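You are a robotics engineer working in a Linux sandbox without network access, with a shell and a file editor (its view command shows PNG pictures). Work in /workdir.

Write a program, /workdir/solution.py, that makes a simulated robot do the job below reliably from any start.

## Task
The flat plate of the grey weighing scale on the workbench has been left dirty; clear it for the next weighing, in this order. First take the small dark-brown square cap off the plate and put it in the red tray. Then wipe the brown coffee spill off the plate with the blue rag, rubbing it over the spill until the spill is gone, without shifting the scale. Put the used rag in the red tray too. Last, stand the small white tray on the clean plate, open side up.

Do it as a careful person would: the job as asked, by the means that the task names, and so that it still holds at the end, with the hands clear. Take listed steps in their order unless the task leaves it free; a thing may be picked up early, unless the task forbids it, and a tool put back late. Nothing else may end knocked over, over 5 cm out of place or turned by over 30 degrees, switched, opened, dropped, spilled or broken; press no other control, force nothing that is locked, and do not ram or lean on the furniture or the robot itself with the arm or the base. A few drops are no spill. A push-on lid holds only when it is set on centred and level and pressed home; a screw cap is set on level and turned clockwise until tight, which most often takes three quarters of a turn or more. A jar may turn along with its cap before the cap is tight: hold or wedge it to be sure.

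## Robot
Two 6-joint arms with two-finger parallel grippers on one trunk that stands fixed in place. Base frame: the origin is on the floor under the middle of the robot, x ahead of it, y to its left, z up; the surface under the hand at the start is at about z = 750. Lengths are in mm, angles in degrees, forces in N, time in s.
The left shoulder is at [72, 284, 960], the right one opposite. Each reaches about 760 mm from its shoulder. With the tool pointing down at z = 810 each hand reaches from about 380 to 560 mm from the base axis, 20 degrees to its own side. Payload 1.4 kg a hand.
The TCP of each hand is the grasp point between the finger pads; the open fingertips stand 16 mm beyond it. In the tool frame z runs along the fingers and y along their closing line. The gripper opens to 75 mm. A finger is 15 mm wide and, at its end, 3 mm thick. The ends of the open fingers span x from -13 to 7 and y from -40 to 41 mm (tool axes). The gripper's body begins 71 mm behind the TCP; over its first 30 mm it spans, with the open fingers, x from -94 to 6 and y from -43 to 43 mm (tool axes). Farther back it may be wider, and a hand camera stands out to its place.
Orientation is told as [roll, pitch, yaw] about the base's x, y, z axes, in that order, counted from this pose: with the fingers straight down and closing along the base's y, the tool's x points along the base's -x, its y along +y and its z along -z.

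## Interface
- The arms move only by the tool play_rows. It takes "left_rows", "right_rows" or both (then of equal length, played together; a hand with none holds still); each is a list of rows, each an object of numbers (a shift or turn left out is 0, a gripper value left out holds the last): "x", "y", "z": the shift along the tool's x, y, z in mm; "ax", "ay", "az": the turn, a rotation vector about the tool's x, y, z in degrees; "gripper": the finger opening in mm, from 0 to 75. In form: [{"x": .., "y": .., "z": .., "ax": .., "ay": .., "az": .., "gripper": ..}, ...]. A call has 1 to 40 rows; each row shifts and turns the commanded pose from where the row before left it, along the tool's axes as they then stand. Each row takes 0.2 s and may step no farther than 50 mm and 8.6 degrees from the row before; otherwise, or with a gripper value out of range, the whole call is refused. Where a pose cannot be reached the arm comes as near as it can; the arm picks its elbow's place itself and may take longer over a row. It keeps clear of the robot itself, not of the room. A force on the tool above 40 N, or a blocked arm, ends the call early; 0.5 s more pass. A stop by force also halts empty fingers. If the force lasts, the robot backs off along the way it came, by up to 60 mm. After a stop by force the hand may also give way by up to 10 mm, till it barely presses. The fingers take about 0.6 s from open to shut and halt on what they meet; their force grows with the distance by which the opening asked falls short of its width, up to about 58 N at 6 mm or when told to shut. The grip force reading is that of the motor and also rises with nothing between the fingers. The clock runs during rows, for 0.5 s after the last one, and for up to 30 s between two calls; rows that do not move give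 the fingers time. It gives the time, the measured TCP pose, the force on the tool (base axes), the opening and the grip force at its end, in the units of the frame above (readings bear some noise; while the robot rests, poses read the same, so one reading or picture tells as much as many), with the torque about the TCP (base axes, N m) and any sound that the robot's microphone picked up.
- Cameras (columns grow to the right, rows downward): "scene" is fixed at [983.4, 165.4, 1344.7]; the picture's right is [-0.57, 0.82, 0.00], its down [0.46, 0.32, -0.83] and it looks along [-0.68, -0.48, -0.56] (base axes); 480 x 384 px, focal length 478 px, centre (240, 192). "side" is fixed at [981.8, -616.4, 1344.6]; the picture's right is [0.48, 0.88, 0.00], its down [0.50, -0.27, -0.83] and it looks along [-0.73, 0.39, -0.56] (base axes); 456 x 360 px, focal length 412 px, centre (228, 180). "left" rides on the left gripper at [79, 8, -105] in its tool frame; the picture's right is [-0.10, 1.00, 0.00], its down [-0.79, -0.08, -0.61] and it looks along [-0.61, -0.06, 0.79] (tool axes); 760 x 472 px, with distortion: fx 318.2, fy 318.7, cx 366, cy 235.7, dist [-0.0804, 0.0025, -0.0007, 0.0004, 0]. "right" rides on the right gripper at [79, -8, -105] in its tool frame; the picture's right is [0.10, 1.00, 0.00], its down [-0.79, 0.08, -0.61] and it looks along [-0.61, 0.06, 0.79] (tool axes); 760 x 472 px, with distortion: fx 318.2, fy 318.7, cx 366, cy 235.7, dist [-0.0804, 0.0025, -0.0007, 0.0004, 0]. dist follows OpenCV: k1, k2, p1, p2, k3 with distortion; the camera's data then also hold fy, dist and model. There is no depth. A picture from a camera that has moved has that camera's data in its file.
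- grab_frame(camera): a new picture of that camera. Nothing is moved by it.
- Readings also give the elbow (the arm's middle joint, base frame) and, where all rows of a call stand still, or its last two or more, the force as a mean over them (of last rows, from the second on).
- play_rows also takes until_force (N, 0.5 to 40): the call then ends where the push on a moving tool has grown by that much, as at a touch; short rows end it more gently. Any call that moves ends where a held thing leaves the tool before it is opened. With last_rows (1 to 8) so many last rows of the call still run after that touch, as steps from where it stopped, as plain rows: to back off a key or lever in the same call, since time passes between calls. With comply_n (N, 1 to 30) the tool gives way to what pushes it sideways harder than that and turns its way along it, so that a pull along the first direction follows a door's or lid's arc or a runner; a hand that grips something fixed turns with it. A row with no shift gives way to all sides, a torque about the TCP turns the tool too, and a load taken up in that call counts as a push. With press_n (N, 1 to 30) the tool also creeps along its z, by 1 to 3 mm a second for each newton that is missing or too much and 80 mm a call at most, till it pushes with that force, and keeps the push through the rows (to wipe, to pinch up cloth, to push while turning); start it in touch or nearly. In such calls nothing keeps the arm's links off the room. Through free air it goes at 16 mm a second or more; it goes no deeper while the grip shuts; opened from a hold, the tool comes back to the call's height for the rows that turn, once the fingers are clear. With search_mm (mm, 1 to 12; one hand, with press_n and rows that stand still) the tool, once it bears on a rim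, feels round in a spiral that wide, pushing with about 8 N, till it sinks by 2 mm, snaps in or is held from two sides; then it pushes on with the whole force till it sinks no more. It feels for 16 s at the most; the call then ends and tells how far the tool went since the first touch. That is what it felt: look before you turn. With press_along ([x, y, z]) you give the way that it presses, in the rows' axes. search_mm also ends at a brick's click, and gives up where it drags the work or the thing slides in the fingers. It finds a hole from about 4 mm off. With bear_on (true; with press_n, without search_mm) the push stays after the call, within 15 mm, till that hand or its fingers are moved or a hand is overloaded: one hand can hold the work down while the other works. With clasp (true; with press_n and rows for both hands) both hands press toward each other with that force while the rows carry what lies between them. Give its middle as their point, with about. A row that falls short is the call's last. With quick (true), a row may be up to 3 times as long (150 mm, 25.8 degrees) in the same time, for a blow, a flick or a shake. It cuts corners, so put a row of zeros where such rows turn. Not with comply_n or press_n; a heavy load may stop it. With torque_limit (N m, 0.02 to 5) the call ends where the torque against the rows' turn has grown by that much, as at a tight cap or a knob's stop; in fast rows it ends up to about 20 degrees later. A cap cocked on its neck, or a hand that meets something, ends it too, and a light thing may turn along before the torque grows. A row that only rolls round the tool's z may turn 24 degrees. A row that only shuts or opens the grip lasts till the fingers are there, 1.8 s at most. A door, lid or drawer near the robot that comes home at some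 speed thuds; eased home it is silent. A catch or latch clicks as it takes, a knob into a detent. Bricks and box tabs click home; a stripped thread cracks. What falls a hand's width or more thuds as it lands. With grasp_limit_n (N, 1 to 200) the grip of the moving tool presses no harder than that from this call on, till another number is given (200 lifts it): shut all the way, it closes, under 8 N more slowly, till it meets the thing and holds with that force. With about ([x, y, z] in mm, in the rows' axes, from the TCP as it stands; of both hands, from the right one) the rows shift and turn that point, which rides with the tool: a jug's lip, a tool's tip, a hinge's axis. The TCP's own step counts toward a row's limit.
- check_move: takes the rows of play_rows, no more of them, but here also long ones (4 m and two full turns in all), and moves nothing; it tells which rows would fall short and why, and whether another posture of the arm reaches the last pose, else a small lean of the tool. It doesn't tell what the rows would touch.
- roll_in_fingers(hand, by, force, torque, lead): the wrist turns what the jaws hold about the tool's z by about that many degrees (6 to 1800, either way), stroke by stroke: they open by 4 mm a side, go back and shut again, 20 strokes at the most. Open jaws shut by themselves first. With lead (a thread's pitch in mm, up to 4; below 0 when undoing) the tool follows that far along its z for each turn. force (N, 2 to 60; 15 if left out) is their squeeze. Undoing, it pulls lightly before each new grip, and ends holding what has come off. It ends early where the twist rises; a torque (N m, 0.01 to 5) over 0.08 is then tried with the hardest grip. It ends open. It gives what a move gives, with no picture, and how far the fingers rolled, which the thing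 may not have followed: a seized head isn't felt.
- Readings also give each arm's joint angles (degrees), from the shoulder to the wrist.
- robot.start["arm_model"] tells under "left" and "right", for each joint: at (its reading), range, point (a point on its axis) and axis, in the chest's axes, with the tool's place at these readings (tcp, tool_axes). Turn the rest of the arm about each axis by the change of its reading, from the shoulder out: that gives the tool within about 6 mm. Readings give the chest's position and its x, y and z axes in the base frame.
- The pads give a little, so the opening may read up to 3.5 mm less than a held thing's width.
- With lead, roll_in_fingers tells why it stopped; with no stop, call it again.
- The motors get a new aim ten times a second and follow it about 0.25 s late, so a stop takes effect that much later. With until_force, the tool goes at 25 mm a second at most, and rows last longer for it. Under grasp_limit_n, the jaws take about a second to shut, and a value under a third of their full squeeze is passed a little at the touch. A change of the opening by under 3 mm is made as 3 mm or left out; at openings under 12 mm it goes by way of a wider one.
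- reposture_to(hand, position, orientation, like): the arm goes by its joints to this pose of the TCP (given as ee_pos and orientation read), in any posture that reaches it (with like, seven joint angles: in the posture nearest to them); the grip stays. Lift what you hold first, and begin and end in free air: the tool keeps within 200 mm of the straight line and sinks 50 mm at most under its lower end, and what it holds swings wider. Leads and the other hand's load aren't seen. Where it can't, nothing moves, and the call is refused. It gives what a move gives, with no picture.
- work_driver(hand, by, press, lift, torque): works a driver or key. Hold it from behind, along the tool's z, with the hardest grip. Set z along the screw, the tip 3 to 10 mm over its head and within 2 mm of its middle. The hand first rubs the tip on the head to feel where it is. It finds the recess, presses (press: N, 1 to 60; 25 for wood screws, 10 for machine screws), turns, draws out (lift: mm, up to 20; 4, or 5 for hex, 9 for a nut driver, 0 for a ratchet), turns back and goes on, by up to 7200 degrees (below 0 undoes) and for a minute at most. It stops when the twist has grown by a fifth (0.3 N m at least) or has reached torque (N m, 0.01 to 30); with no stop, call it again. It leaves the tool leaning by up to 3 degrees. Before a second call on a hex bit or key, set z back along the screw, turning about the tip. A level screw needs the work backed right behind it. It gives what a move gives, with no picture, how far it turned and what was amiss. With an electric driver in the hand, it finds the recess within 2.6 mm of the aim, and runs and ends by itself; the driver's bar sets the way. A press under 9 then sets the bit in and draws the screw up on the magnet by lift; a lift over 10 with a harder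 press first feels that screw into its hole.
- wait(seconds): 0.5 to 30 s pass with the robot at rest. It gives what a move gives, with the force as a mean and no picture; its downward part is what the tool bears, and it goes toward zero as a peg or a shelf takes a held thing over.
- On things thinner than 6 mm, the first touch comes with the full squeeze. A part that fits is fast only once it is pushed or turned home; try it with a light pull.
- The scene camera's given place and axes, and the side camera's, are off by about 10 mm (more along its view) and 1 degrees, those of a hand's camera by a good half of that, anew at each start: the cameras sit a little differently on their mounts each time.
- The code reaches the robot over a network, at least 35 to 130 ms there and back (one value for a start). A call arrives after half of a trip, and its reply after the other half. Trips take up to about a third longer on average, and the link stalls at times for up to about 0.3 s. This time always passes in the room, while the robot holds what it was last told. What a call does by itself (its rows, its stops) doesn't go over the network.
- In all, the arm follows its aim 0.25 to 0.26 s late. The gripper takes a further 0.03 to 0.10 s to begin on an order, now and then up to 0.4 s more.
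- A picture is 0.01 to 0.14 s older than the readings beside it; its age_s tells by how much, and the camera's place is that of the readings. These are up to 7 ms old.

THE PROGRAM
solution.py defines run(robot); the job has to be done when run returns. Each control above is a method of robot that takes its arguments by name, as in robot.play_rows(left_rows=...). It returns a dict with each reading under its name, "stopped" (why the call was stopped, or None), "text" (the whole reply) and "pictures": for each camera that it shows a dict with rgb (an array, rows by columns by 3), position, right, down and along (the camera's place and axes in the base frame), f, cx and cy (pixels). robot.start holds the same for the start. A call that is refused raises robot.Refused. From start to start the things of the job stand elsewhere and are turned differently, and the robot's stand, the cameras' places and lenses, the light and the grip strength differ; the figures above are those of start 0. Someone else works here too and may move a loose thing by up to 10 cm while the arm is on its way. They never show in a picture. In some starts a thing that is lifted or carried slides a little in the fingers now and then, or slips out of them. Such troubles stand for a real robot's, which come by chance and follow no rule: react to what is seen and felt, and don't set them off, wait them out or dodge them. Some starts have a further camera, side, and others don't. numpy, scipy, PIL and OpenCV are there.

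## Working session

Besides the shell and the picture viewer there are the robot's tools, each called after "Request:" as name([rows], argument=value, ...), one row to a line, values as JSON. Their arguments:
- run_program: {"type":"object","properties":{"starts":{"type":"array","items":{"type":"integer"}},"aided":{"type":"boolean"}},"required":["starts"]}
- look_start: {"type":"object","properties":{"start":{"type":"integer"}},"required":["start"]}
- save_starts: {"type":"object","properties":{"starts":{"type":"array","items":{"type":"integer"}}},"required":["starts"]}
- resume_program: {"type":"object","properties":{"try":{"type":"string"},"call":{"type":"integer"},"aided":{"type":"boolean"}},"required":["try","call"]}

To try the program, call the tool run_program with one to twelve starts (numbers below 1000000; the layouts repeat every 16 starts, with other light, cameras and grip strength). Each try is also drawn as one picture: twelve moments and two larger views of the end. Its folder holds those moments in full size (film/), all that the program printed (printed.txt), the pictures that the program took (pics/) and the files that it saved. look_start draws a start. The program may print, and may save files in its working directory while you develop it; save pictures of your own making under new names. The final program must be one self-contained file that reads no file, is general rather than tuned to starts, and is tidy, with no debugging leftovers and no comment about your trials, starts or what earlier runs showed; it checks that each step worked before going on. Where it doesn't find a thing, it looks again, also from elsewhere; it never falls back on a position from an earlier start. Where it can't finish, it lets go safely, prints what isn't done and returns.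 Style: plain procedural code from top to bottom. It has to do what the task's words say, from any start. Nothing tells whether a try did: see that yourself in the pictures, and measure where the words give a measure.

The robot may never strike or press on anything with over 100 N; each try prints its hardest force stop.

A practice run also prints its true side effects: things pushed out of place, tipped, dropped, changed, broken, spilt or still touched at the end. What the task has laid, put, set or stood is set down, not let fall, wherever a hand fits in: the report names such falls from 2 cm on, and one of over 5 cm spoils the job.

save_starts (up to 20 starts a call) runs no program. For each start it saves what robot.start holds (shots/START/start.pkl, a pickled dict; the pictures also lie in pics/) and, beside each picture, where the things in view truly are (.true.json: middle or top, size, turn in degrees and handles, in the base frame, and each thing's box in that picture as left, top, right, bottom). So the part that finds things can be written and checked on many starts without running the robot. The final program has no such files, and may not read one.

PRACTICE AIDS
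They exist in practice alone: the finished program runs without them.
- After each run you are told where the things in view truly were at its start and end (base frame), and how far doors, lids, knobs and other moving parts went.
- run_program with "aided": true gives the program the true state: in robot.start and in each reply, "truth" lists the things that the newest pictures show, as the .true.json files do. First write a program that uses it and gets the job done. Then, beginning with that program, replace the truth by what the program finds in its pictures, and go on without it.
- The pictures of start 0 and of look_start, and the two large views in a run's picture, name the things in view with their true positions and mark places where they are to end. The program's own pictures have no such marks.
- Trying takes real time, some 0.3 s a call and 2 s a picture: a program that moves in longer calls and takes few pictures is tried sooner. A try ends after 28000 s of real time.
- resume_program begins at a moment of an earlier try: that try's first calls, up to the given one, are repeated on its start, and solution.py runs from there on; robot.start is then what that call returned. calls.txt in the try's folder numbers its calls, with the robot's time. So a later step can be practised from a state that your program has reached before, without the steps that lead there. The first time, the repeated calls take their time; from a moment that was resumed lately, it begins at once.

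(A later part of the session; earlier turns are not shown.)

Request:
run_program(starts=[33,65,97,18,50,98,26,28,29,30], aided=true)

```text
start 33: the program ran to its end; ended at 306 s after 211 calls; force stops 0; side effects: none; picture: runs/024_start33/film.png
truly, at the start (base frame, mm): square bottle cap middle [205.0, 300.0, 781.0], turned 61.0 degrees; reject tray middle [247.0, 124.0, 767.0], turned -48.0 degrees; cleaning rag middle [375.0, 245.0, 751.0], its own corners [[261.0, 242.0, 751.0], [374.0, 134.0, 751.0], [485.0, 245.0, 753.0], [371.0, 354.0, 751.0]], 100% lying open; weighing tray middle [55.0, 501.0, 760.0], turned -7.0 degrees; kitchen scale pan top [204.0, 345.0, 768.0], turned -45.0 degrees; kitchen scale middle [191.0, 332.0, 759.0], turned -45.0 degrees; kitchen scale tare button middle [169.0, 233.0, 769.0], slid to -0.0 (shut 0.0, open 2.0); middle press air lever middle [145.0, 614.0, 794.0], turned to 0.0 degrees (shut 90.0, open 0.0); wand stem middle [483.0, 574.0, 763.0], turned 20.0 degrees; right press trigger middle [583.0, 192.0, 785.0], slid to -0.0 (shut 0.0, open 3.0); wand stem middle [458.0, 616.0, 763.0], turned -68.0 degrees; parts tray middle [488.0, 615.0, 762.0], turned -48.0 degrees; wand stem middle [452.0, 645.0, 763.0], turned -61.0 degrees; wand stem middle [514.0, 631.0, 763.0], turned 39.0 degrees; hex key middle [375.0, 714.0, 752.0], turned 35.0 degrees
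truly, at the end (base frame, mm): square bottle cap middle [224.0, 103.0, 767.0], turned 132.0 degrees; reject tray middle [247.0, 124.0, 767.0], turned -48.0 degrees; cleaning rag middle [268.0, 131.0, 770.0], its own corners [[215.0, 191.0, 755.0], [297.0, 73.0, 760.0], [337.0, 125.0, 789.0], [263.0, 155.0, 757.0]], 27% lying open; weighing tray middle [218.0, 344.0, 778.0], turned -90.0 degrees; kitchen scale pan top [204.0, 345.0, 768.0], turned -45.0 degrees; kitchen scale middle [191.0, 332.0, 759.0], turned -45.0 degrees; kitchen scale tare button middle [169.0, 233.0, 769.0], slid to -0.0 (shut 0.0, open 2.0); staking pin middle [563.0, 265.0, 796.0], slid to -0.0 (shut 0.0, open 6.0); wand stem middle [483.0, 574.0, 763.0], turned 20.0 degrees; wand stem middle [458.0, 616.0, 763.0], turned -68.0 degrees; parts tray middle [488.0, 615.0, 762.0], turned -48.0 degrees; right press trigger middle [583.0, 192.0, 785.0], slid to -0.0 (shut 0.0, open 3.0); middle press air lever middle [145.0, 614.0, 794.0], turned to 0.0 degrees (shut 90.0, open 0.0); wand stem middle [452.0, 645.0, 763.0], turned -61.0 degrees; wand stem middle [514.0, 631.0, 763.0], turned 39.0 degrees; flocked tip middle [641.0, 532.0, 757.0], turned -154.0 degrees
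truly, parts that move: kitchen scale tare button slides from 0 (shut) to 2 (open) mm: -0 at the start, -0 to -0 on the way, -0 at the end; middle press air lever turns from 90 (shut) to 0 (open) degrees: 0 at the start, 0 to 0 on the way, 0 at the end; right press trigger slides from 0 (shut) to 3 (open) mm: -0 at the start, -0 to -0 on the way, -0 at the end; staking pin slides from 0 (shut) to 6 (open) mm: -0 at the start, -0 to -0 on the way, -0 at the end
Done: cap and rag are in the red tray, and the white tray stands on the clean plate.

start 65: the program ran to its end; ended at 276 s after 189 calls; force stops 0; side effects: none; picture: runs/024_start65/film.png
truly, at the start (base frame, mm): square bottle cap middle [205.0, 300.0, 781.0], turned 61.0 degrees; reject tray middle [247.0, 124.0, 767.0], turned -48.0 degrees; cleaning rag middle [375.0, 245.0, 751.0], its own corners [[261.0, 242.0, 751.0], [374.0, 134.0, 751.0], [485.0, 245.0, 753.0], [371.0, 354.0, 751.0]], 100% lying open; weighing tray middle [55.0, 501.0, 760.0], turned -7.0 degrees; kitchen scale pan top [204.0, 345.0, 768.0], turned -45.0 degrees; kitchen scale middle [191.0, 332.0, 759.0], turned -45.0 degrees; kitchen scale tare button middle [169.0, 233.0, 769.0], slid to -0.0 (shut 0.0, open 2.0); middle press air lever middle [145.0, 614.0, 794.0], turned to 0.0 degrees (shut 90.0, open 0.0); wand stem middle [483.0, 574.0, 763.0], turned 20.0 degrees; wand stem middle [458.0, 616.0, 763.0], turned -68.0 degrees; parts tray middle [488.0, 615.0, 762.0], turned -48.0 degrees; wand stem middle [452.0, 645.0, 763.0], turned -61.0 degrees; right press trigger middle [583.0, 192.0, 785.0], slid to -0.0 (shut 0.0, open 3.0); wand stem middle [514.0, 631.0, 763.0], turned 39.0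 degrees; hex key middle [375.0, 714.0, 752.0], turned 35.0 degrees
truly, at the end (base frame, mm): square bottle cap middle [226.0, 105.0, 767.0], turned 133.0 degrees; reject tray middle [247.0, 124.0, 767.0], turned -49.0 degrees; cleaning rag middle [262.0, 127.0, 767.0], its own corners [[197.0, 175.0, 755.0], [279.0, 62.0, 755.0], [291.0, 73.0, 755.0], [262.0, 167.0, 755.0]], 32% lying open; weighing tray middle [212.0, 347.0, 778.0], turned -90.0 degrees; kitchen scale pan top [204.0, 345.0, 768.0], turned -45.0 degrees; kitchen scale middle [191.0, 332.0, 759.0], turned -45.0 degrees; kitchen scale tare button middle [169.0, 233.0, 769.0], slid to -0.0 (shut 0.0, open 2.0); staking pin middle [563.0, 265.0, 796.0], slid to -0.0 (shut 0.0, open 6.0); right press trigger middle [583.0, 192.0, 785.0], slid to -0.0 (shut 0.0, open 3.0); wand stem middle [483.0, 574.0, 763.0], turned 20.0 degrees; staking pin middle [657.0, 170.0, 796.0], slid to -0.0 (shut 0.0, open 6.0); wand stem middle [458.0, 616.0, 763.0], turned -68.0 degrees; parts tray middle [488.0, 615.0, 762.0], turned -48.0 degrees; middle press air lever middle [145.0, 614.0, 794.0], turned to 0.0 degrees (shut 90.0, open 0.0); wand stem middle [452.0, 645.0, 763.0], turned -61.0 degrees; wand stem middle [514.0, 631.0, 763.0], turned 39.0 degrees
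truly, parts that move: kitchen scale tare button slides from 0 (shut) to 2 (open) mm: -0 at the start, -0 to -0 on the way, -0 at the end; middle press air lever turns from 90 (shut) to 0 (open) degrees: 0 at the start, 0 to 0 on the way, 0 at the end; right press trigger slides from 0 (shut) to 3 (open) mm: -0 at the start, -0 to -0 on the way, -0 at the end; staking pin slides from 0 (shut) to 6 (open) mm: -0 at the start, -0 to -0 on the way, -0 at the end
Done: cap and rag are in the red tray, and the white tray stands on the clean plate.

start 97: the program crashed; ended at 376 s after 1200 calls; force stops 0; side effects: none; picture: runs/024_start97/film.png
truly, at the start (base frame, mm): square bottle cap middle [205.0, 300.0, 781.0], turned 61.0 degrees; reject tray middle [247.0, 124.0, 767.0], turned -48.0 degrees; cleaning rag middle [375.0, 245.0, 751.0], its own corners [[261.0, 242.0, 751.0], [374.0, 134.0, 751.0], [485.0, 245.0, 753.0], [371.0, 354.0, 751.0]], 100% lying open; weighing tray middle [55.0, 501.0, 760.0], turned -7.0 degrees; kitchen scale pan top [204.0, 345.0, 768.0], turned -45.0 degrees; kitchen scale middle [191.0, 332.0, 759.0], turned -45.0 degrees; kitchen scale tare button middle [169.0, 233.0, 769.0], slid to -0.0 (shut 0.0, open 2.0); middle press air lever middle [145.0, 614.0, 794.0], turned to 0.0 degrees (shut 90.0, open 0.0); right press trigger middle [583.0, 192.0, 785.0], slid to -0.0 (shut 0.0, open 3.0); wand stem middle [483.0, 574.0, 763.0], turned 20.0 degrees; wand stem middle [458.0, 616.0, 763.0], turned -68.0 degrees; parts tray middle [488.0, 615.0, 762.0], turned -48.0 degrees
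truly, at the end (base frame, mm): square bottle cap middle [223.0, 99.0, 767.0], turned 138.0 degrees; reject tray middle [247.0, 124.0, 767.0], turned -48.0 degrees; cleaning rag middle [248.0, 127.0, 772.0], its own corners [[223.0, 124.0, 755.0], [236.0, 83.0, 755.0], [298.0, 94.0, 755.0], [241.0, 178.0, 755.0]], 30% lying open; weighing tray middle [10.0, 414.0, 760.0], turned -4.0 degrees; kitchen scale pan top [204.0, 345.0, 768.0], turned -45.0 degrees; middle press air lever middle [145.0, 614.0, 794.0], turned to 0.0 degrees (shut 90.0, open 0.0); kitchen scale middle [191.0, 332.0, 759.0], turned -45.0 degrees; kitchen scale tare button middle [169.0, 233.0, 769.0], slid to -0.0 (shut 0.0, open 2.0); hex key middle [375.0, 714.0, 752.0], turned 35.0 degrees; wand stem middle [483.0, 574.0, 763.0], turned 20.0 degrees; wand stem middle [458.0, 616.0, 763.0], turned -68.0 degrees; wand stem middle [452.0, 645.0, 763.0], turned -61.0 degrees; parts tray middle [488.0, 615.0, 762.0], turned -48.0 degrees; wand stem middle [514.0, 631.0, 763.0], turned 39.0 degrees
truly, parts that move: kitchen scale tare button slides from 0 (shut) to 2 (open) mm: -0 at the start, -0 to -0 on the way, -0 at the end; middle press air lever turns from 90 (shut) to 0 (open) degrees: 0 at the start, 0 to 0 on the way, 0 at the end; right press trigger slides from 0 (shut) to 3 (open) mm: -0 at the start, -0 to -0 on the way, -0 at the end; staking pin slides from 0 (shut) to 6 (open) mm: -0 at the start, -0 to -0 on the way, -0 at the end; middle press trigger slides from 0 (shut) to 3 (open) mm: -0 at the start, -0 to -0 on the way, -0 at the end
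Setback while trying to stand the white tray on the plate: something is in the way
Setback while trying to stand the white tray on the plate: something is in the way
Traceback (most recent call last):
  File "solution.py", line 1367, in run
    step(s)
    ~~~~^^^
  File "solution.py", line 1330, in place_tray
    find(s, "white tray")
    ~~~~^^^^^^^^^^^^^^^^^
  File "solution.py", line 920, in find
    if pose is None and view_from(s, disc(spot, radius)):
                        ~~~~~~~~~^^^^^^^^^^^^^^^^^^^^^^^
  File "solution.py", line 841, in view_from
    follow(s, plan(s, [option for option in options if clearance(s, option[1][0], 75) > 20])[0])
              ~~~~^^^^^^^^^^^^^^^^^^^^^^^^^^^^^^^^^^^^^^^^^^^^^^^^^^^^^^^^^^^^^^^^^^^^^^^^^^
  File "solution.py", line 753, in plan
    way = route(s, poses, room)
  File "solution.py", line 735, in route
    answer = s.robot.check_move(**{s.hand + "_rows": rows})["text"]
             ~~~~~~~~~~~~~~~~~~^^^^^^^^^^^^^^^^^^^^^^^^^^^^
  File "solution.py", line 1399, in call
    raise RuntimeError("dev call limit")
RuntimeError: dev call limit

start 18: the program ran to its end; ended at 237 s after 172 calls; force stops 0; side effects: none; picture: runs/024_start18/film.png
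truly, at the start (base frame, mm): square bottle cap middle [365.0, -314.0, 781.0], turned -4.0 degrees; reject tray middle [220.0, -235.0, 767.0], turned 180.0 degrees; cleaning rag middle [207.0, -388.0, 751.0], its own corners [[287.0, -306.0, 751.0], [130.0, -309.0, 751.0], [130.0, -466.0, 753.0], [288.0, -463.0, 751.0]], 100% lying open; weighing tray middle [620.0, -405.0, 760.0], turned 49.0 degrees; kitchen scale pan top [400.0, -338.0, 768.0], turned 180.0 degrees; kitchen scale tare button middle [345.0, -234.0, 769.0], slid to -0.0 (shut 0.0, open 2.0); kitchen scale middle [400.0, -320.0, 759.0], turned 180.0 degrees; right press trigger middle [23.0, -498.0, 785.0], slid to -0.0 (shut 0.0, open 3.0); middle press air lever middle [632.0, -487.0, 794.0], turned to 0.0 degrees (shut 90.0, open 0.0)
truly, at the end (base frame, mm): square bottle cap middle [245.0, -203.0, 767.0], turned 92.0 degrees; reject tray middle [220.0, -235.0, 767.0], turned 180.0 degrees; cleaning rag middle [218.0, -240.0, 767.0], its own corners [[283.0, -185.0, 766.0], [173.0, -237.0, 757.0], [165.0, -268.0, 765.0], [246.0, -286.0, 755.0]], 35% lying open; weighing tray middle [409.0, -339.0, 778.0], turned 1.0 degrees; kitchen scale pan top [400.0, -338.0, 768.0], turned 180.0 degrees; kitchen scale tare button middle [345.0, -234.0, 769.0], slid to -0.0 (shut 0.0, open 2.0); kitchen scale middle [400.0, -320.0, 759.0], turned 180.0 degrees; right press trigger middle [23.0, -498.0, 785.0], slid to -0.0 (shut 0.0, open 3.0); middle press air lever middle [632.0, -487.0, 794.0], turned to 0.0 degrees (shut 90.0, open 0.0)
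truly, parts that move: kitchen scale tare button slides from 0 (shut) to 2 (open) mm: -0 at the start, -0 to -0 on the way, -0 at the end; right press trigger slides from 0 (shut) to 3 (open) mm: -0 at the start, -0 to -0 on the way, -0 at the end; middle press air lever turns from 90 (shut) to 0 (open) degrees: 0 at the start, 0 to 0 on the way, 0 at the end; staking pin slides from 0 (shut) to 6 (open) mm: -0 at the start, -0 to -0 on the way, -0 at the end; middle press trigger slides from 0 (shut) to 3 (open) mm: -0 at the start, -0 to -0 on the way, -0 at the end
Done: cap and rag are in the red tray, and the white tray stands on the clean plate.

start 50: the program ran to its end; ended at 226 s after 170 calls; force stops 0; side effects: none; picture: runs/024_start50/film.png
truly, at the start (base frame, mm): square bottle cap middle [365.0, -314.0, 781.0], turned -4.0 degrees; reject tray middle [220.0, -235.0, 767.0], turned -180.0 degrees; cleaning rag middle [208.0, -388.0, 751.0], its own corners [[287.0, -306.0, 751.0], [130.0, -309.0, 751.0], [131.0, -466.0, 753.0], [288.0, -463.0, 751.0]], 100% lying open; weighing tray middle [620.0, -405.0, 760.0], turned 49.0 degrees; kitchen scale pan top [400.0, -338.0, 768.0], turned -180.0 degrees; kitchen scale tare button middle [345.0, -234.0, 769.0], slid to -0.0 (shut 0.0, open 2.0); kitchen scale middle [400.0, -320.0, 759.0], turned -180.0 degrees; staking pin middle [89.0, -535.0, 796.0], slid to -0.0 (shut 0.0, open 6.0); right press trigger middle [23.0, -498.0, 785.0], slid to -0.0 (shut 0.0, open 3.0)
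truly, at the end (base frame, mm): square bottle cap middle [244.0, -206.0, 767.0], turned 88.0 degrees; reject tray middle [220.0, -235.0, 767.0], turned 180.0 degrees; cleaning rag middle [220.0, -252.0, 767.0], its own corners [[291.0, -240.0, 770.0], [149.0, -220.0, 756.0], [209.0, -264.0, 755.0], [267.0, -286.0, 781.0]], 31% lying open; weighing tray middle [405.0, -341.0, 778.0], turned 1.0 degrees; kitchen scale pan top [400.0, -338.0, 768.0], turned -180.0 degrees; kitchen scale tare button middle [345.0, -234.0, 769.0], slid to -0.0 (shut 0.0, open 2.0); kitchen scale middle [400.0, -320.0, 759.0], turned -180.0 degrees; right press trigger middle [23.0, -498.0, 785.0], slid to -0.0 (shut 0.0, open 3.0); middle press air lever middle [632.0, -487.0, 794.0], turned to -0.0 degrees (shut 90.0, open 0.0)
truly, parts that move: kitchen scale tare button slides from 0 (shut) to 2 (open) mm: -0 at the start, -0 to -0 on the way, -0 at the end; staking pin slides from 0 (shut) to 6 (open) mm: -0 at the start, -0 to -0 on the way, -0 at the end; right press trigger slides from 0 (shut) to 3 (open) mm: -0 at the start, -0 to -0 on the way, -0 at the end; middle press air lever turns from 90 (shut) to 0 (open) degrees: 0 at the start, 0 to 0 on the way, -0 at the end
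Done: cap and rag are in the red tray, and the white tray stands on the clean plate.

start 98: the program ran to its end; ended at 239 s after 182 calls; force stops 0; side effects: none; picture: runs/024_start98/film.png
truly, at the start (base frame, mm): square bottle cap middle [365.0, -314.0, 781.0], turned -4.0 degrees; reject tray middle [220.0, -235.0, 767.0], turned 180.0 degrees; cleaning rag middle [207.0, -388.0, 751.0], its own corners [[287.0, -306.0, 751.0], [130.0, -309.0, 751.0], [130.0, -466.0, 753.0], [288.0, -463.0, 751.0]], 100% lying open; weighing tray middle [620.0, -405.0, 760.0], turned 49.0 degrees; kitchen scale pan top [400.0, -338.0, 768.0], turned 180.0 degrees; kitchen scale tare button middle [345.0, -234.0, 769.0], slid to -0.0 (shut 0.0, open 2.0); kitchen scale middle [400.0, -320.0, 759.0], turned 180.0 degrees; right press trigger middle [23.0, -498.0, 785.0], slid to -0.0 (shut 0.0, open 3.0); middle press air lever middle [632.0, -487.0, 794.0], turned to 0.0 degrees (shut 90.0, open 0.0); wand stem middle [364.0, -698.0, 763.0], turned -115.0 degrees
truly, at the end (base frame, mm): square bottle cap middle [244.0, -209.0, 767.0], turned 90.0 degrees; reject tray middle [220.0, -235.0, 767.0], turned 180.0 degrees; cleaning rag middle [222.0, -246.0, 767.0], its own corners [[291.0, -260.0, 773.0], [188.0, -214.0, 756.0], [185.0, -286.0, 776.0], [271.0, -286.0, 755.0]], 33% lying open; weighing tray middle [405.0, -338.0, 778.0], turned 0.0 degrees; kitchen scale pan top [400.0, -338.0, 768.0], turned 180.0 degrees; kitchen scale tare button middle [345.0, -234.0, 769.0], slid to -0.0 (shut 0.0, open 2.0); kitchen scale middle [400.0, -320.0, 759.0], turned 180.0 degrees; right press trigger middle [23.0, -498.0, 785.0],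 slid to -0.0 (shut 0.0, open 3.0); middle press air lever middle [632.0, -487.0, 794.0], turned to -0.0 degrees (shut 90.0, open 0.0)
truly, parts that move: kitchen scale tare button slides from 0 (shut) to 2 (open) mm: -0 at the start, -0 to -0 on the way, -0 at the end; right press trigger slides from 0 (shut) to 3 (open) mm: -0 at the start, -0 to -0 on the way, -0 at the end; middle press air lever turns from 90 (shut) to 0 (open) degrees: 0 at the start, 0 to 0 on the way, -0 at the end; staking pin slides from 0 (shut) to 6 (open) mm: -0 at the start, -0 to -0 on the way, -0 at the end
Done: cap and rag are in the red tray, and the white tray stands on the clean plate.

start 26: the program ran to its end; ended at 236 s after 181 calls; force stops 0; side effects: none; picture: runs/024_start26/film.png
truly, at the start (base frame, mm): square bottle cap middle [414.0, -303.0, 781.0], turned -172.0 degrees; reject tray middle [270.0, -235.0, 767.0], turned -180.0 degrees; cleaning rag middle [258.0, -388.0, 751.0], its own corners [[337.0, -306.0, 751.0], [180.0, -309.0, 751.0], [181.0, -466.0, 753.0], [338.0, -463.0, 751.0]], 100% lying open; weighing tray middle [692.0, -275.0, 760.0], turned -46.0 degrees; kitchen scale pan top [450.0, -338.0, 768.0], turned -180.0 degrees; kitchen scale tare button middle [395.0, -234.0, 769.0], slid to -0.0 (shut 0.0, open 2.0); staking pin middle [139.0, -535.0, 796.0], slid to -0.0 (shut 0.0, open 6.0); kitchen scale middle [450.0, -320.0, 759.0], turned -180.0 degrees; right press trigger middle [73.0, -498.0, 785.0], slid to -0.0 (shut 0.0, open 3.0)
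truly, at the end (base frame, mm): square bottle cap middle [272.0, -208.0, 767.0], turned -92.0 degrees; reject tray middle [270.0, -235.0, 767.0], turned -180.0 degrees; cleaning rag middle [266.0, -240.0, 767.0], its own corners [[341.0, -214.0, 755.0], [199.0, -230.0, 755.0], [211.0, -246.0, 755.0], [305.0, -271.0, 755.0]], 29% lying open; weighing tray middle [455.0, -342.0, 778.0], turned -87.0 degrees; kitchen scale pan top [450.0, -338.0, 768.0], turned -180.0 degrees; kitchen scale tare button middle [395.0, -234.0, 769.0], slid to -0.0 (shut 0.0, open 2.0); kitchen scale middle [450.0, -320.0, 759.0], turned -180.0 degrees; right press trigger middle [73.0, -498.0, 785.0], slid to -0.0 (shut 0.0, open 3.0); middle press air lever middle [682.0, -486.0, 794.0], turned to 0.0 degrees (shut 90.0, open 0.0)
truly, parts that move: kitchen scale tare button slides from 0 (shut) to 2 (open) mm: -0 at the start, -0 to -0 on the way, -0 at the end; staking pin slides from 0 (shut) to 6 (open) mm: -0 at the start, -0 to -0 on the way, -0 at the end; right press trigger slides from 0 (shut) to 3 (open) mm: -0 at the start, -0 to -0 on the way, -0 at the end; middle press air lever turns from 90 (shut) to 0 (open) degrees: 0 at the start, 0 to 0 on the way, 0 at the end; middle press trigger slides from 0 (shut) to 3 (open) mm: -0 at the start, -0 to -0 on the way, -0 at the end
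Done: cap and rag are in the red tray, and the white tray stands on the clean plate.

start 28: the program ran to its end; ended at 333 s after 937 calls; force stops 0; side effects: none; picture: runs/024_start28/film.png
truly, at the start (base frame, mm): square bottle cap middle [388.0, -297.0, 781.0], turned 20.0 degrees; reject tray middle [270.0, -235.0, 767.0], turned -180.0 degrees; cleaning rag middle [258.0, -388.0, 751.0], its own corners [[337.0, -306.0, 751.0], [180.0, -309.0, 751.0], [181.0, -466.0, 753.0], [338.0, -463.0, 751.0]], 100% lying open; weighing tray middle [640.0, -360.0, 760.0], turned -6.0 degrees; kitchen scale pan top [450.0, -338.0, 768.0], turned -180.0 degrees; staking pin middle [139.0, -535.0, 796.0], slid to -0.0 (shut 0.0, open 6.0); right press trigger middle [73.0, -498.0, 785.0], slid to -0.0 (shut 0.0, open 3.0); kitchen scale tare button middle [395.0, -234.0, 769.0], slid to -0.0 (shut 0.0, open 2.0); kitchen scale middle [450.0, -320.0, 759.0], turned -180.0 degrees; wand stem middle [414.0, -697.0, 763.0], turned -115.0 degrees; wand stem middle [462.0, -710.0, 763.0], turned 157.0 degrees; parts tray middle [440.0, -730.0, 762.0], turned 177.0 degrees; flocked tip middle [272.0, -780.0, 757.0], turned 71.0 degrees
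truly, at the end (base frame, mm): square bottle cap middle [271.0, -206.0, 767.0], turned 91.0 degrees; reject tray middle [270.0, -235.0, 767.0], turned 180.0 degrees; cleaning rag middle [267.0, -244.0, 767.0], its own corners [[340.0, -191.0, 755.0], [231.0, -210.0, 756.0], [201.0, -286.0, 755.0], [314.0, -269.0, 755.0]], 38% lying open; weighing tray middle [729.0, -347.0, 760.0], turned -7.0 degrees; kitchen scale pan top [450.0, -338.0, 768.0], turned -180.0 degrees; kitchen scale middle [450.0, -320.0, 759.0], turned -180.0 degrees; kitchen scale tare button middle [395.0, -234.0, 769.0], slid to -0.0 (shut 0.0, open 2.0); middle press air lever middle [682.0, -486.0, 794.0], turned to 0.0 degrees (shut 90.0, open 0.0)
truly, parts that move: staking pin slides from 0 (shut) to 6 (open) mm: -0 at the start, -0 to -0 on the way, -0 at the end; right press trigger slides from 0 (shut) to 3 (open) mm: -0 at the start, -0 to -0 on the way, -0 at the end; kitchen scale tare button slides from 0 (shut) to 2 (open) mm: -0 at the start, -0 to -0 on the way, -0 at the end; middle press air lever turns from 90 (shut) to 0 (open) degrees: 0 at the start, 0 to 0 on the way, 0 at the end; middle press trigger slides from 0 (shut) to 3 (open) mm: -0 at the start, -0 to -0 on the way, -0 at the end
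Setback while trying to stand the white tray on the plate: no way to reach the place
Setback while trying to stand the white tray on the plate: no way to reach the place
Setback while trying to stand the white tray on the plate: no way to reach the place
Setback while trying to stand the white tray on the plate: no way to reach the place
Setback while trying to stand the white tray on the plate: no way to reach the place
Not done: stand the white tray on the plate

start 29: the program ran to its end; ended at 309 s after 258 calls; force stops 0; side effects: none; picture: runs/024_start29/film.png
truly, at the start (base frame, mm): square bottle cap middle [396.0, -320.0, 781.0], turned 130.0 degrees; reject tray middle [270.0, -235.0, 767.0], turned -180.0 degrees; cleaning rag middle [258.0, -388.0, 751.0], its own corners [[337.0, -306.0, 751.0], [180.0, -309.0, 751.0], [181.0, -466.0, 753.0], [338.0, -463.0, 751.0]], 100% lying open; weighing tray middle [694.0, -276.0, 760.0], turned 41.0 degrees; kitchen scale pan top [450.0, -338.0, 768.0], turned -180.0 degrees; kitchen scale tare button middle [395.0, -234.0, 769.0], slid to -0.0 (shut 0.0, open 2.0); staking pin middle [139.0, -535.0, 796.0], slid to -0.0 (shut 0.0, open 6.0); kitchen scale middle [450.0, -320.0, 759.0], turned -180.0 degrees; right press trigger middle [73.0, -498.0, 785.0], slid to -0.0 (shut 0.0, open 3.0)
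truly, at the end (base frame, mm): square bottle cap middle [269.0, -218.0, 767.0], turned -179.0 degrees; reject tray middle [270.0, -235.0, 767.0], turned 180.0 degrees; cleaning rag middle [272.0, -250.0, 768.0], its own corners [[209.0, -198.0, 757.0], [218.0, -257.0, 755.0], [341.0, -257.0, 760.0], [322.0, -218.0, 755.0]], 32% lying open; weighing tray middle [451.0, -339.0, 778.0], turned 0.0 degrees; kitchen scale pan top [450.0, -338.0, 768.0], turned -180.0 degrees; kitchen scale tare button middle [395.0, -234.0, 769.0], slid to -0.0 (shut 0.0, open 2.0); kitchen scale middle [450.0, -320.0, 759.0], turned -180.0 degrees; staking pin middle [139.0, -535.0, 796.0], slid to -0.0 (shut 0.0, open 6.0); right press trigger middle [73.0, -498.0, 785.0], slid to -0.0 (shut 0.0, open 3.0); middle press air lever middle [682.0, -486.0, 794.0], turned to 0.0 degrees (shut 90.0, open 0.0)
truly, parts that move: kitchen scale tare button slides from 0 (shut) to 2 (open) mm: -0 at the start, -0 to -0 on the way, -0 at the end; staking pin slides from 0 (shut) to 6 (open) mm: -0 at the start, -0 to -0 on the way, -0 at the end; right press trigger slides from 0 (shut) to 3 (open) mm: -0 at the start, -0 to -0 on the way, -0 at the end; middle press air lever turns from 90 (shut) to 0 (open) degrees: 0 at the start, 0 to 0 on the way, 0 at the end; middle press trigger slides from 0 (shut) to 3 (open) mm: -0 at the start, -0 to -0 on the way, -0 at the end
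Setback while trying to stand the white tray on the plate: the white tray is not in the fingers as it should be
Setback while trying to stand the white tray on the plate: the white tray is not on the plate
Done: cap and rag are in the red tray, and the white tray stands on the clean plate.

start 30: the program ran to its end; ended at 248 s after 178 calls; force stops 0; side effects: none; picture: runs/024_start30/film.png
truly, at the start (base frame, mm): square bottle cap middle [400.0, -283.0, 781.0], turned -39.0 degrees; reject tray middle [270.0, -235.0, 767.0], turned 180.0 degrees; cleaning rag middle [257.0, -388.0, 751.0], its own corners [[337.0, -306.0, 751.0], [180.0, -309.0, 751.0], [180.0, -466.0, 753.0], [338.0, -463.0, 751.0]], 100% lying open; weighing tray middle [619.0, -220.0, 760.0], turned 58.0 degrees; kitchen scale pan top [450.0, -338.0, 768.0], turned 180.0 degrees; kitchen scale middle [450.0, -320.0, 759.0], turned 180.0 degrees; kitchen scale tare button middle [395.0, -234.0, 769.0], slid to -0.0 (shut 0.0, open 2.0); right press trigger middle [73.0, -498.0, 785.0], slid to -0.0 (shut 0.0, open 3.0); wand stem middle [414.0, -698.0, 763.0], turned -115.0 degrees; wand stem middle [462.0, -710.0, 763.0], turned 157.0 degrees; parts tray middle [440.0, -730.0, 762.0], turned 177.0 degrees
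truly, at the end (base frame, mm): square bottle cap middle [268.0, -213.0, 767.0], turned 91.0 degrees; reject tray middle [270.0, -235.0, 767.0], turned 180.0 degrees; cleaning rag middle [265.0, -243.0, 767.0], its own corners [[340.0, -200.0, 756.0], [231.0, -234.0, 761.0], [206.0, -262.0, 755.0], [316.0, -286.0, 755.0]], 35% lying open; weighing tray middle [456.0, -339.0, 778.0], turned 0.0 degrees; kitchen scale pan top [450.0, -338.0, 768.0], turned 180.0 degrees; kitchen scale middle [450.0, -320.0, 759.0], turned 180.0 degrees; kitchen scale tare button middle [395.0, -234.0, 769.0], slid to -0.0 (shut 0.0, open 2.0); wand stem middle [414.0, -698.0, 763.0], turned -115.0 degrees; wand stem middle [462.0, -710.0, 763.0], turned 157.0 degrees; parts tray middle [440.0, -730.0, 762.0], turned 177.0 degrees; right press trigger middle [73.0, -498.0, 785.0], slid to -0.0 (shut 0.0, open 3.0); wand stem middle [486.0, -726.0, 763.0], turned 164.0 degrees; middle press air lever middle [682.0, -487.0, 794.0], turned to 0.0 degrees (shut 90.0, open 0.0); wand stem middle [432.0, -760.0, 763.0], turned -96.0 degrees; flocked tip middle [272.0, -780.0, 757.0], turned 71.0 degrees; hex key middle [590.0, -720.0, 752.0], turned -100.0 degrees
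truly, parts that move: kitchen scale tare button slides from 0 (shut) to 2 (open) mm: -0 at the start, -0 to -0 on the way, -0 at the end; right press trigger slides from 0 (shut) to 3 (open) mm: -0 at the start, -0 to -0 on the way, -0 at the end; middle press air lever turns from 90 (shut) to 0 (open) degrees: 0 at the start, 0 to 0 on the way, 0 at the end; staking pin slides from 0 (shut) to 6 (open) mm: -0 at the start, -0 to -0 on the way, -0 at the end; middle press trigger slides from 0 (shut) to 3 (open) mm: -0 at the start, -0 to -0 on the way, -0 at the end
Done: cap and rag are in the red tray, and the white tray stands on the clean plate.
```

```bash
cd /workdir && grep -n "=====\|!!!!!" runs/024_start28/log.txt; awk '/===== stand/{f=1} f' runs/024_start28/log.txt | cut -c1-220 | head -90
```

```text
6:===== find the scale
28:===== put the cap in the red tray
181:===== wipe the plate and put the rag in the red tray
474:===== stand the white tray on the plate
729:!!!!! no way to reach the place
731:===== stand the white tray on the plate
940:!!!!! no way to reach the place
942:===== stand the white tray on the plate
1151:!!!!! no way to reach the place
1153:===== stand the white tray on the plate
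1402:!!!!! no way to reach the place
1404:===== stand the white tray on the plate
1613:!!!!! no way to reach the place
===== stand the white tray on the plate
   span scale 20
   search scale 0.84 (array([ 450. , -318.4,  750.1,    0.3,    0.4,  180.2]), False)
   span red tray 20
   search red tray 0.01 None
   span white tray 20
   wide white tray 0.86 0.45 [ 641.2 -359.4  750.     0.     0.   174. ]
   wide white tray 0.46 0.45 [ 623.7 -356.9  768.     0.     0.   174. ]
   search white tray 0.87 (array([ 641.2, -359.4,  750. ,   -0.1,   -0. ,  173.6]), False)
   fit {'scale': '0.86/0.91', 'white tray': '0.94/1.00'}
  [133] look ['scale', 'white tray'] dq [ 0.6  0.4  0.  -1.2 -3.6  2.   1.8] tcp err [ 0.2  0.3 -3. ] mount [-0.3 -0.7  0.2  2.8  2.   4. ]
       scale [ 450.  -318.4  750.1    0.3    0.4  180.2] err [0.  1.6 0.1] yaw 0.2 rel [0. 0. 0.] tilt 0 
       white tray [ 641.3 -359.5  750.    -0.1   -0.   173.5] err [1.3 0.5 0. ] yaw -0.5 rel [-1.1  1.8  1.4] tilt 0 
   span scale 20
   search scale 0.84 (array([ 450. , -318.4,  750.1,    0.3,    0.4,  180.2]), False)
   span red tray 20
   search red tray 0.01 None
   span white tray 20
   wide white tray 0.85 0.45 [ 641.3 -359.5  750.     0.     0.   174. ]
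   wide white tray 0.46 0.45 [ 623.8 -357.   768.     0.     0.   174. ]
   search white tray 0.86 (array([ 641.3, -359.5,  750. ,   -0.1,   -0. ,  173.5]), False)
   fit {'scale': '0.87/0.91', 'white tray': '0.94/1.00'}
  [134] look ['scale', 'white tray'] dq [ 0.6  0.4  0.  -1.1 -3.6  2.   1.8] tcp err [ 0.1  0.5 -3. ] mount [-0.3 -0.7  0.2  2.9  2.   4. ]
       scale [ 450.  -318.4  750.1    0.3    0.4  180.2] err [-0.   1.6  0.1] yaw 0.2 rel [0. 0. 0.] tilt 0 
       white tray [ 641.3 -359.5  750.    -0.1   -0.   173.6] err [1.3 0.5 0. ] yaw -0.4 rel [-1.1  1.8  1.5] tilt 0 
    option 5.07 [ 616.7 -318.   819.7] [ 557.    -1.8 -140.2   -4.6   -0.1  -32.     0. ]
      check 0 0 5 17 every row is in reach
  [136] 195.8 move [ 555.  -315.3  855. ] [ -5.2   1.7 -26.4  -0.4] off [ -3.7  -4.3 -11.2] F [7.1, -1.5, 1.0] gap 74.8 0.1   
  [137] 196.9 move [ 581.8 -313.5  832.9] [ -5.1   0.6 -31.9  -0.2] off [ 0.6 -0.6 -4.1] F [4.4, -1.2, 0.9] gap 74.8 0.0   
   span scale 20
   search scale 0.17 (array([ 450. , -318.4,  750.1,    0.3,    0.4,  180.2]), False)
   span red tray 26
   search red tray 0.0 None
   span white tray 21
   wide white tray 0.52 0.45 [ 691.3 -349.5  750.     0.     0.   174. ]
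   wide white tray 0.38 0.45 [ 581.3 -269.5  768.     0.     0.     3. ]
   search white tray 0.42 (array([ 691.3, -349.5,  750. ,    0. ,    0. ,  174. ]), True)
   fit {'scale': '0.19/0.19', 'white tray': '0.62/0.78'}
  [138] look ['scale', 'white tray'] dq [ 0.5  0.4  0.  -1.5 -3.   1.9  1.7] tcp err [0.  2.5 7.5] mount [-0.3 -0.7  0.2  2.5  2.   4.7]
       scale [ 450.2 -318.4  750.1    0.4    0.4  180.2] err [0.2 1.6 0.1] yaw 0.2 rel [0. 0. 0.] tilt 0 
       white tray [ 690.7 -351.8  750.1   -0.1   -0.2  173.4] err [-1.3  0.2  0.1] yaw 0.4 rel [1.7 2.3 2. ] tilt 0 
  approach white tray 50.2097780135062
    option 11.04 [ 648.3 -308.1  819.6] [ 588.3   -0.8 -140.3   -5.8   -0.1  -32.2    0. ]
      check 0 0 1 13 every row is in reach
  [140] 199.2 move [ 612.1 -303.5  825.6] [ -5.8  -0.2 -32.2   0.1] off [ 1.9 -0.6  3.1] F [-10.0, 0.0, 0.4] gap 74.8 0.0   
   span scale 20
   search scale 0.0 None
   span red tray 27
   search red tray 0.0 None
   span white tray 21
   wide white tray 0.38 0.45 [ 730.7 -346.8  750.     0.     0.   174. ]
   wide white tray 0.23 0.45 [ 633.2 -269.3  768.     0.     0.     3. ]
   search white tray 0.11 None
  [141] look [] dq [ 0.5  0.4  0.  -1.5 -3.   1.9  1.7] tcp err [-0.5  3.2  7.6] mount [-0.3 -0.7  0.2  2.5  2.   4.7]
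    option -8.6 [ 511.3 -282.9  970. ] [451.7   2.2  10.1  28.1  -0.  -20.    0. ]
      check 0 0 6 7 every row is in reach
  [143] 202.5 move [ 545.2 -291.1  906.5] [ 16.4  -0.4 -22.1   0.1] off [-0.2  2.3 15.3] F [5.7, 0.1, -0.6] gap 74.8 0.0   
  [144] 204.0 move [ 510.9 -283.   972.4] [ 28.3  -0.  -20.4   0. ] off [ 0.4  0.1 -2.4] F [9.9, 0.1, 2.6] gap 74.8 0.0   
   span scale 25
   search scale 0.22 (array([ 448.2, -316.4,  750.1,    0.4,    0.4,  180.2]), False)
   span red tray 36
   search red tray 0.0 None
   span white tray 36
   wide white tray 0.77 0.45 [ 728.2 -346.8  750.     0.     0.   174. ]
   wide white tray 0.47 0.45 [ 713.2 -346.8  768.     0.     0.   174. ]
   search white tray 0.77 (array([ 726.7, -345.8,  750.1,   -0.1,   -0.2,  173.4]), False)
   fit {'scale': '0.21/0.25', 'white tray': '1.00/1.00'}
  [145] look ['scale', 'white tray'] dq [ 0.4  0.5  0.  -1.4 -3.2  2.2  2.1] tcp err [-1.3  1.3  3.8] mount [-0.3 -0.7  0.2  2.5  2.   4.7]
       scale [ 450.2 -318.5  750.1    0.3    0.4  180.2] err [0.2 1.5 0.1] yaw 0.2 rel [0. 0. 0.] tilt 0 
       white tray [ 728.6 -349.6  750.    -0.1   -0.2  172.7] err [-0.4 -2.6  0. ] yaw -0.3 rel [0.7 4.9 2.1] tilt 0 
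  approach white tray 38.850356518495396
    option 36.11 [ 677.  -381.8  819.6] [ 622.4   -7.5 -140.3    0.2   -0.   -32.2    0. ]
      check 0 0 7 19 right hand would fall short: row 8, 9, 15, 18, 19 (row 8: the arm is stretched; short by 30.0 mm and 0.0 degrees; no clear posture reaches the last po
    option 38.75 [ 686.8 -305.4  819.6] [ 626.8   -0.5 -140.3   -6.8   -0.   -32.2    0. ]
      check 0 0 6 18 right hand would fall short: row 7, 8, 14, 16, 17, 18 (row 7: the arm is stretched; short by 44.0 mm and 0.0 degrees; no clear posture reaches the las
    option 55.3 [ 694.9 -384.1  819.7] [ 640.4   -7.5 -140.2    0.2   -0.   -32.2    0. ]
      check 0 0 7 19 right hand would fall short: row 7, 8, 9, 11, 13, 14, 15, 16, 17, 18, 19 (row 7: the arm is stretched; short by 17.0 mm and 3.0 degrees; no clear post
    option 58.63 [ 704.6 -307.7  819.6] [ 644.7   -0.7 -140.3   -6.6   -0.   -32.2    0. ]
      check 0 0 7 19 right hand would fall short: row 7, 8, 9, 11, 12, 13, 14, 15, 16, 17, 18, 19 (row 7: the arm can't take that pose from this posture; short by 27.0 mm 
    option 80.0 [ 712.7 -386.3  819.7] [ 658.4   -7.5 -140.2    0.2   -0.   -32.2    0. ]
      check 0 0 7 19 right hand would fall short: row 6, 7, 8, 9, 10, 11, 12, 13, 14, 15, 16, 17, 18, 19 (row 6: the arm can't take that pose from this posture; short by 3
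      check 60 0 9 21 right hand would fall short: row 2, 3, 4, 5, 6, 7, 8, 9, 10, 11, 12, 13, 14, 15, 16, 17, 18, 19, 20, 21 (row 2: the arm can't take that pose from this
      check 0 40 8 20 right hand would fall short: row 4, 5, 6, 7, 8, 9, 10, 11, 12, 13, 14, 15, 16, 17, 18, 19, 20 (row 4: the arm can't take that pose from this posture; 
      check 120 0 11 23 right hand would fall short: row 2, 3, 4, 5, 6, 7, 8, 9, 10, 11, 12, 13, 14, 15, 16, 17, 18, 19, 20, 21, 22, 23 (row 2: joint 4 at its end (1 is at th
      check 70 40 10 22 right hand would fall short: row 2, 3, 4, 5, 6, 7, 8, 9, 10, 11, 12, 13, 14, 15, 16, 17, 18, 19, 20, 21, 22 (row 2: joint 4 at its end (1 is at the sh
      check 180 0 12 24 right hand would fall short: row 1, 2, 3, 4, 5, 6, 7, 8, 9, 10, 11, 12, 13, 14, 15, 16, 17, 18, 19, 20, 21, 22, 23, 24 (row 1: joint 4 at its end (1 i
    option 83.97 [ 722.5 -310.   819.7] [ 662.6   -0.8 -140.2   -6.4   -0.   -32.2    0. ]
      check 0 0 7 19 right hand would fall short: row 5, 6, 7, 8, 9, 10, 11, 12, 13, 14, 15, 16, 17, 18, 19 (row 5: the arm can't take that pose from this posture; short b
      check 60 0 9 21 right hand would fall short: row 2, 3, 4, 5, 6, 7, 8, 9, 10, 11, 12, 13, 14, 15, 16, 17, 18, 19, 20, 21 (row 2: the arm can't take that pose from this
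      check 0 40 8 20 right hand would fall short: row 4, 5, 6, 7, 8, 9, 10, 11, 12, 13, 14, 15, 16, 17, 18, 19, 20 (row 4: the arm can't take that pose from this posture; 
```

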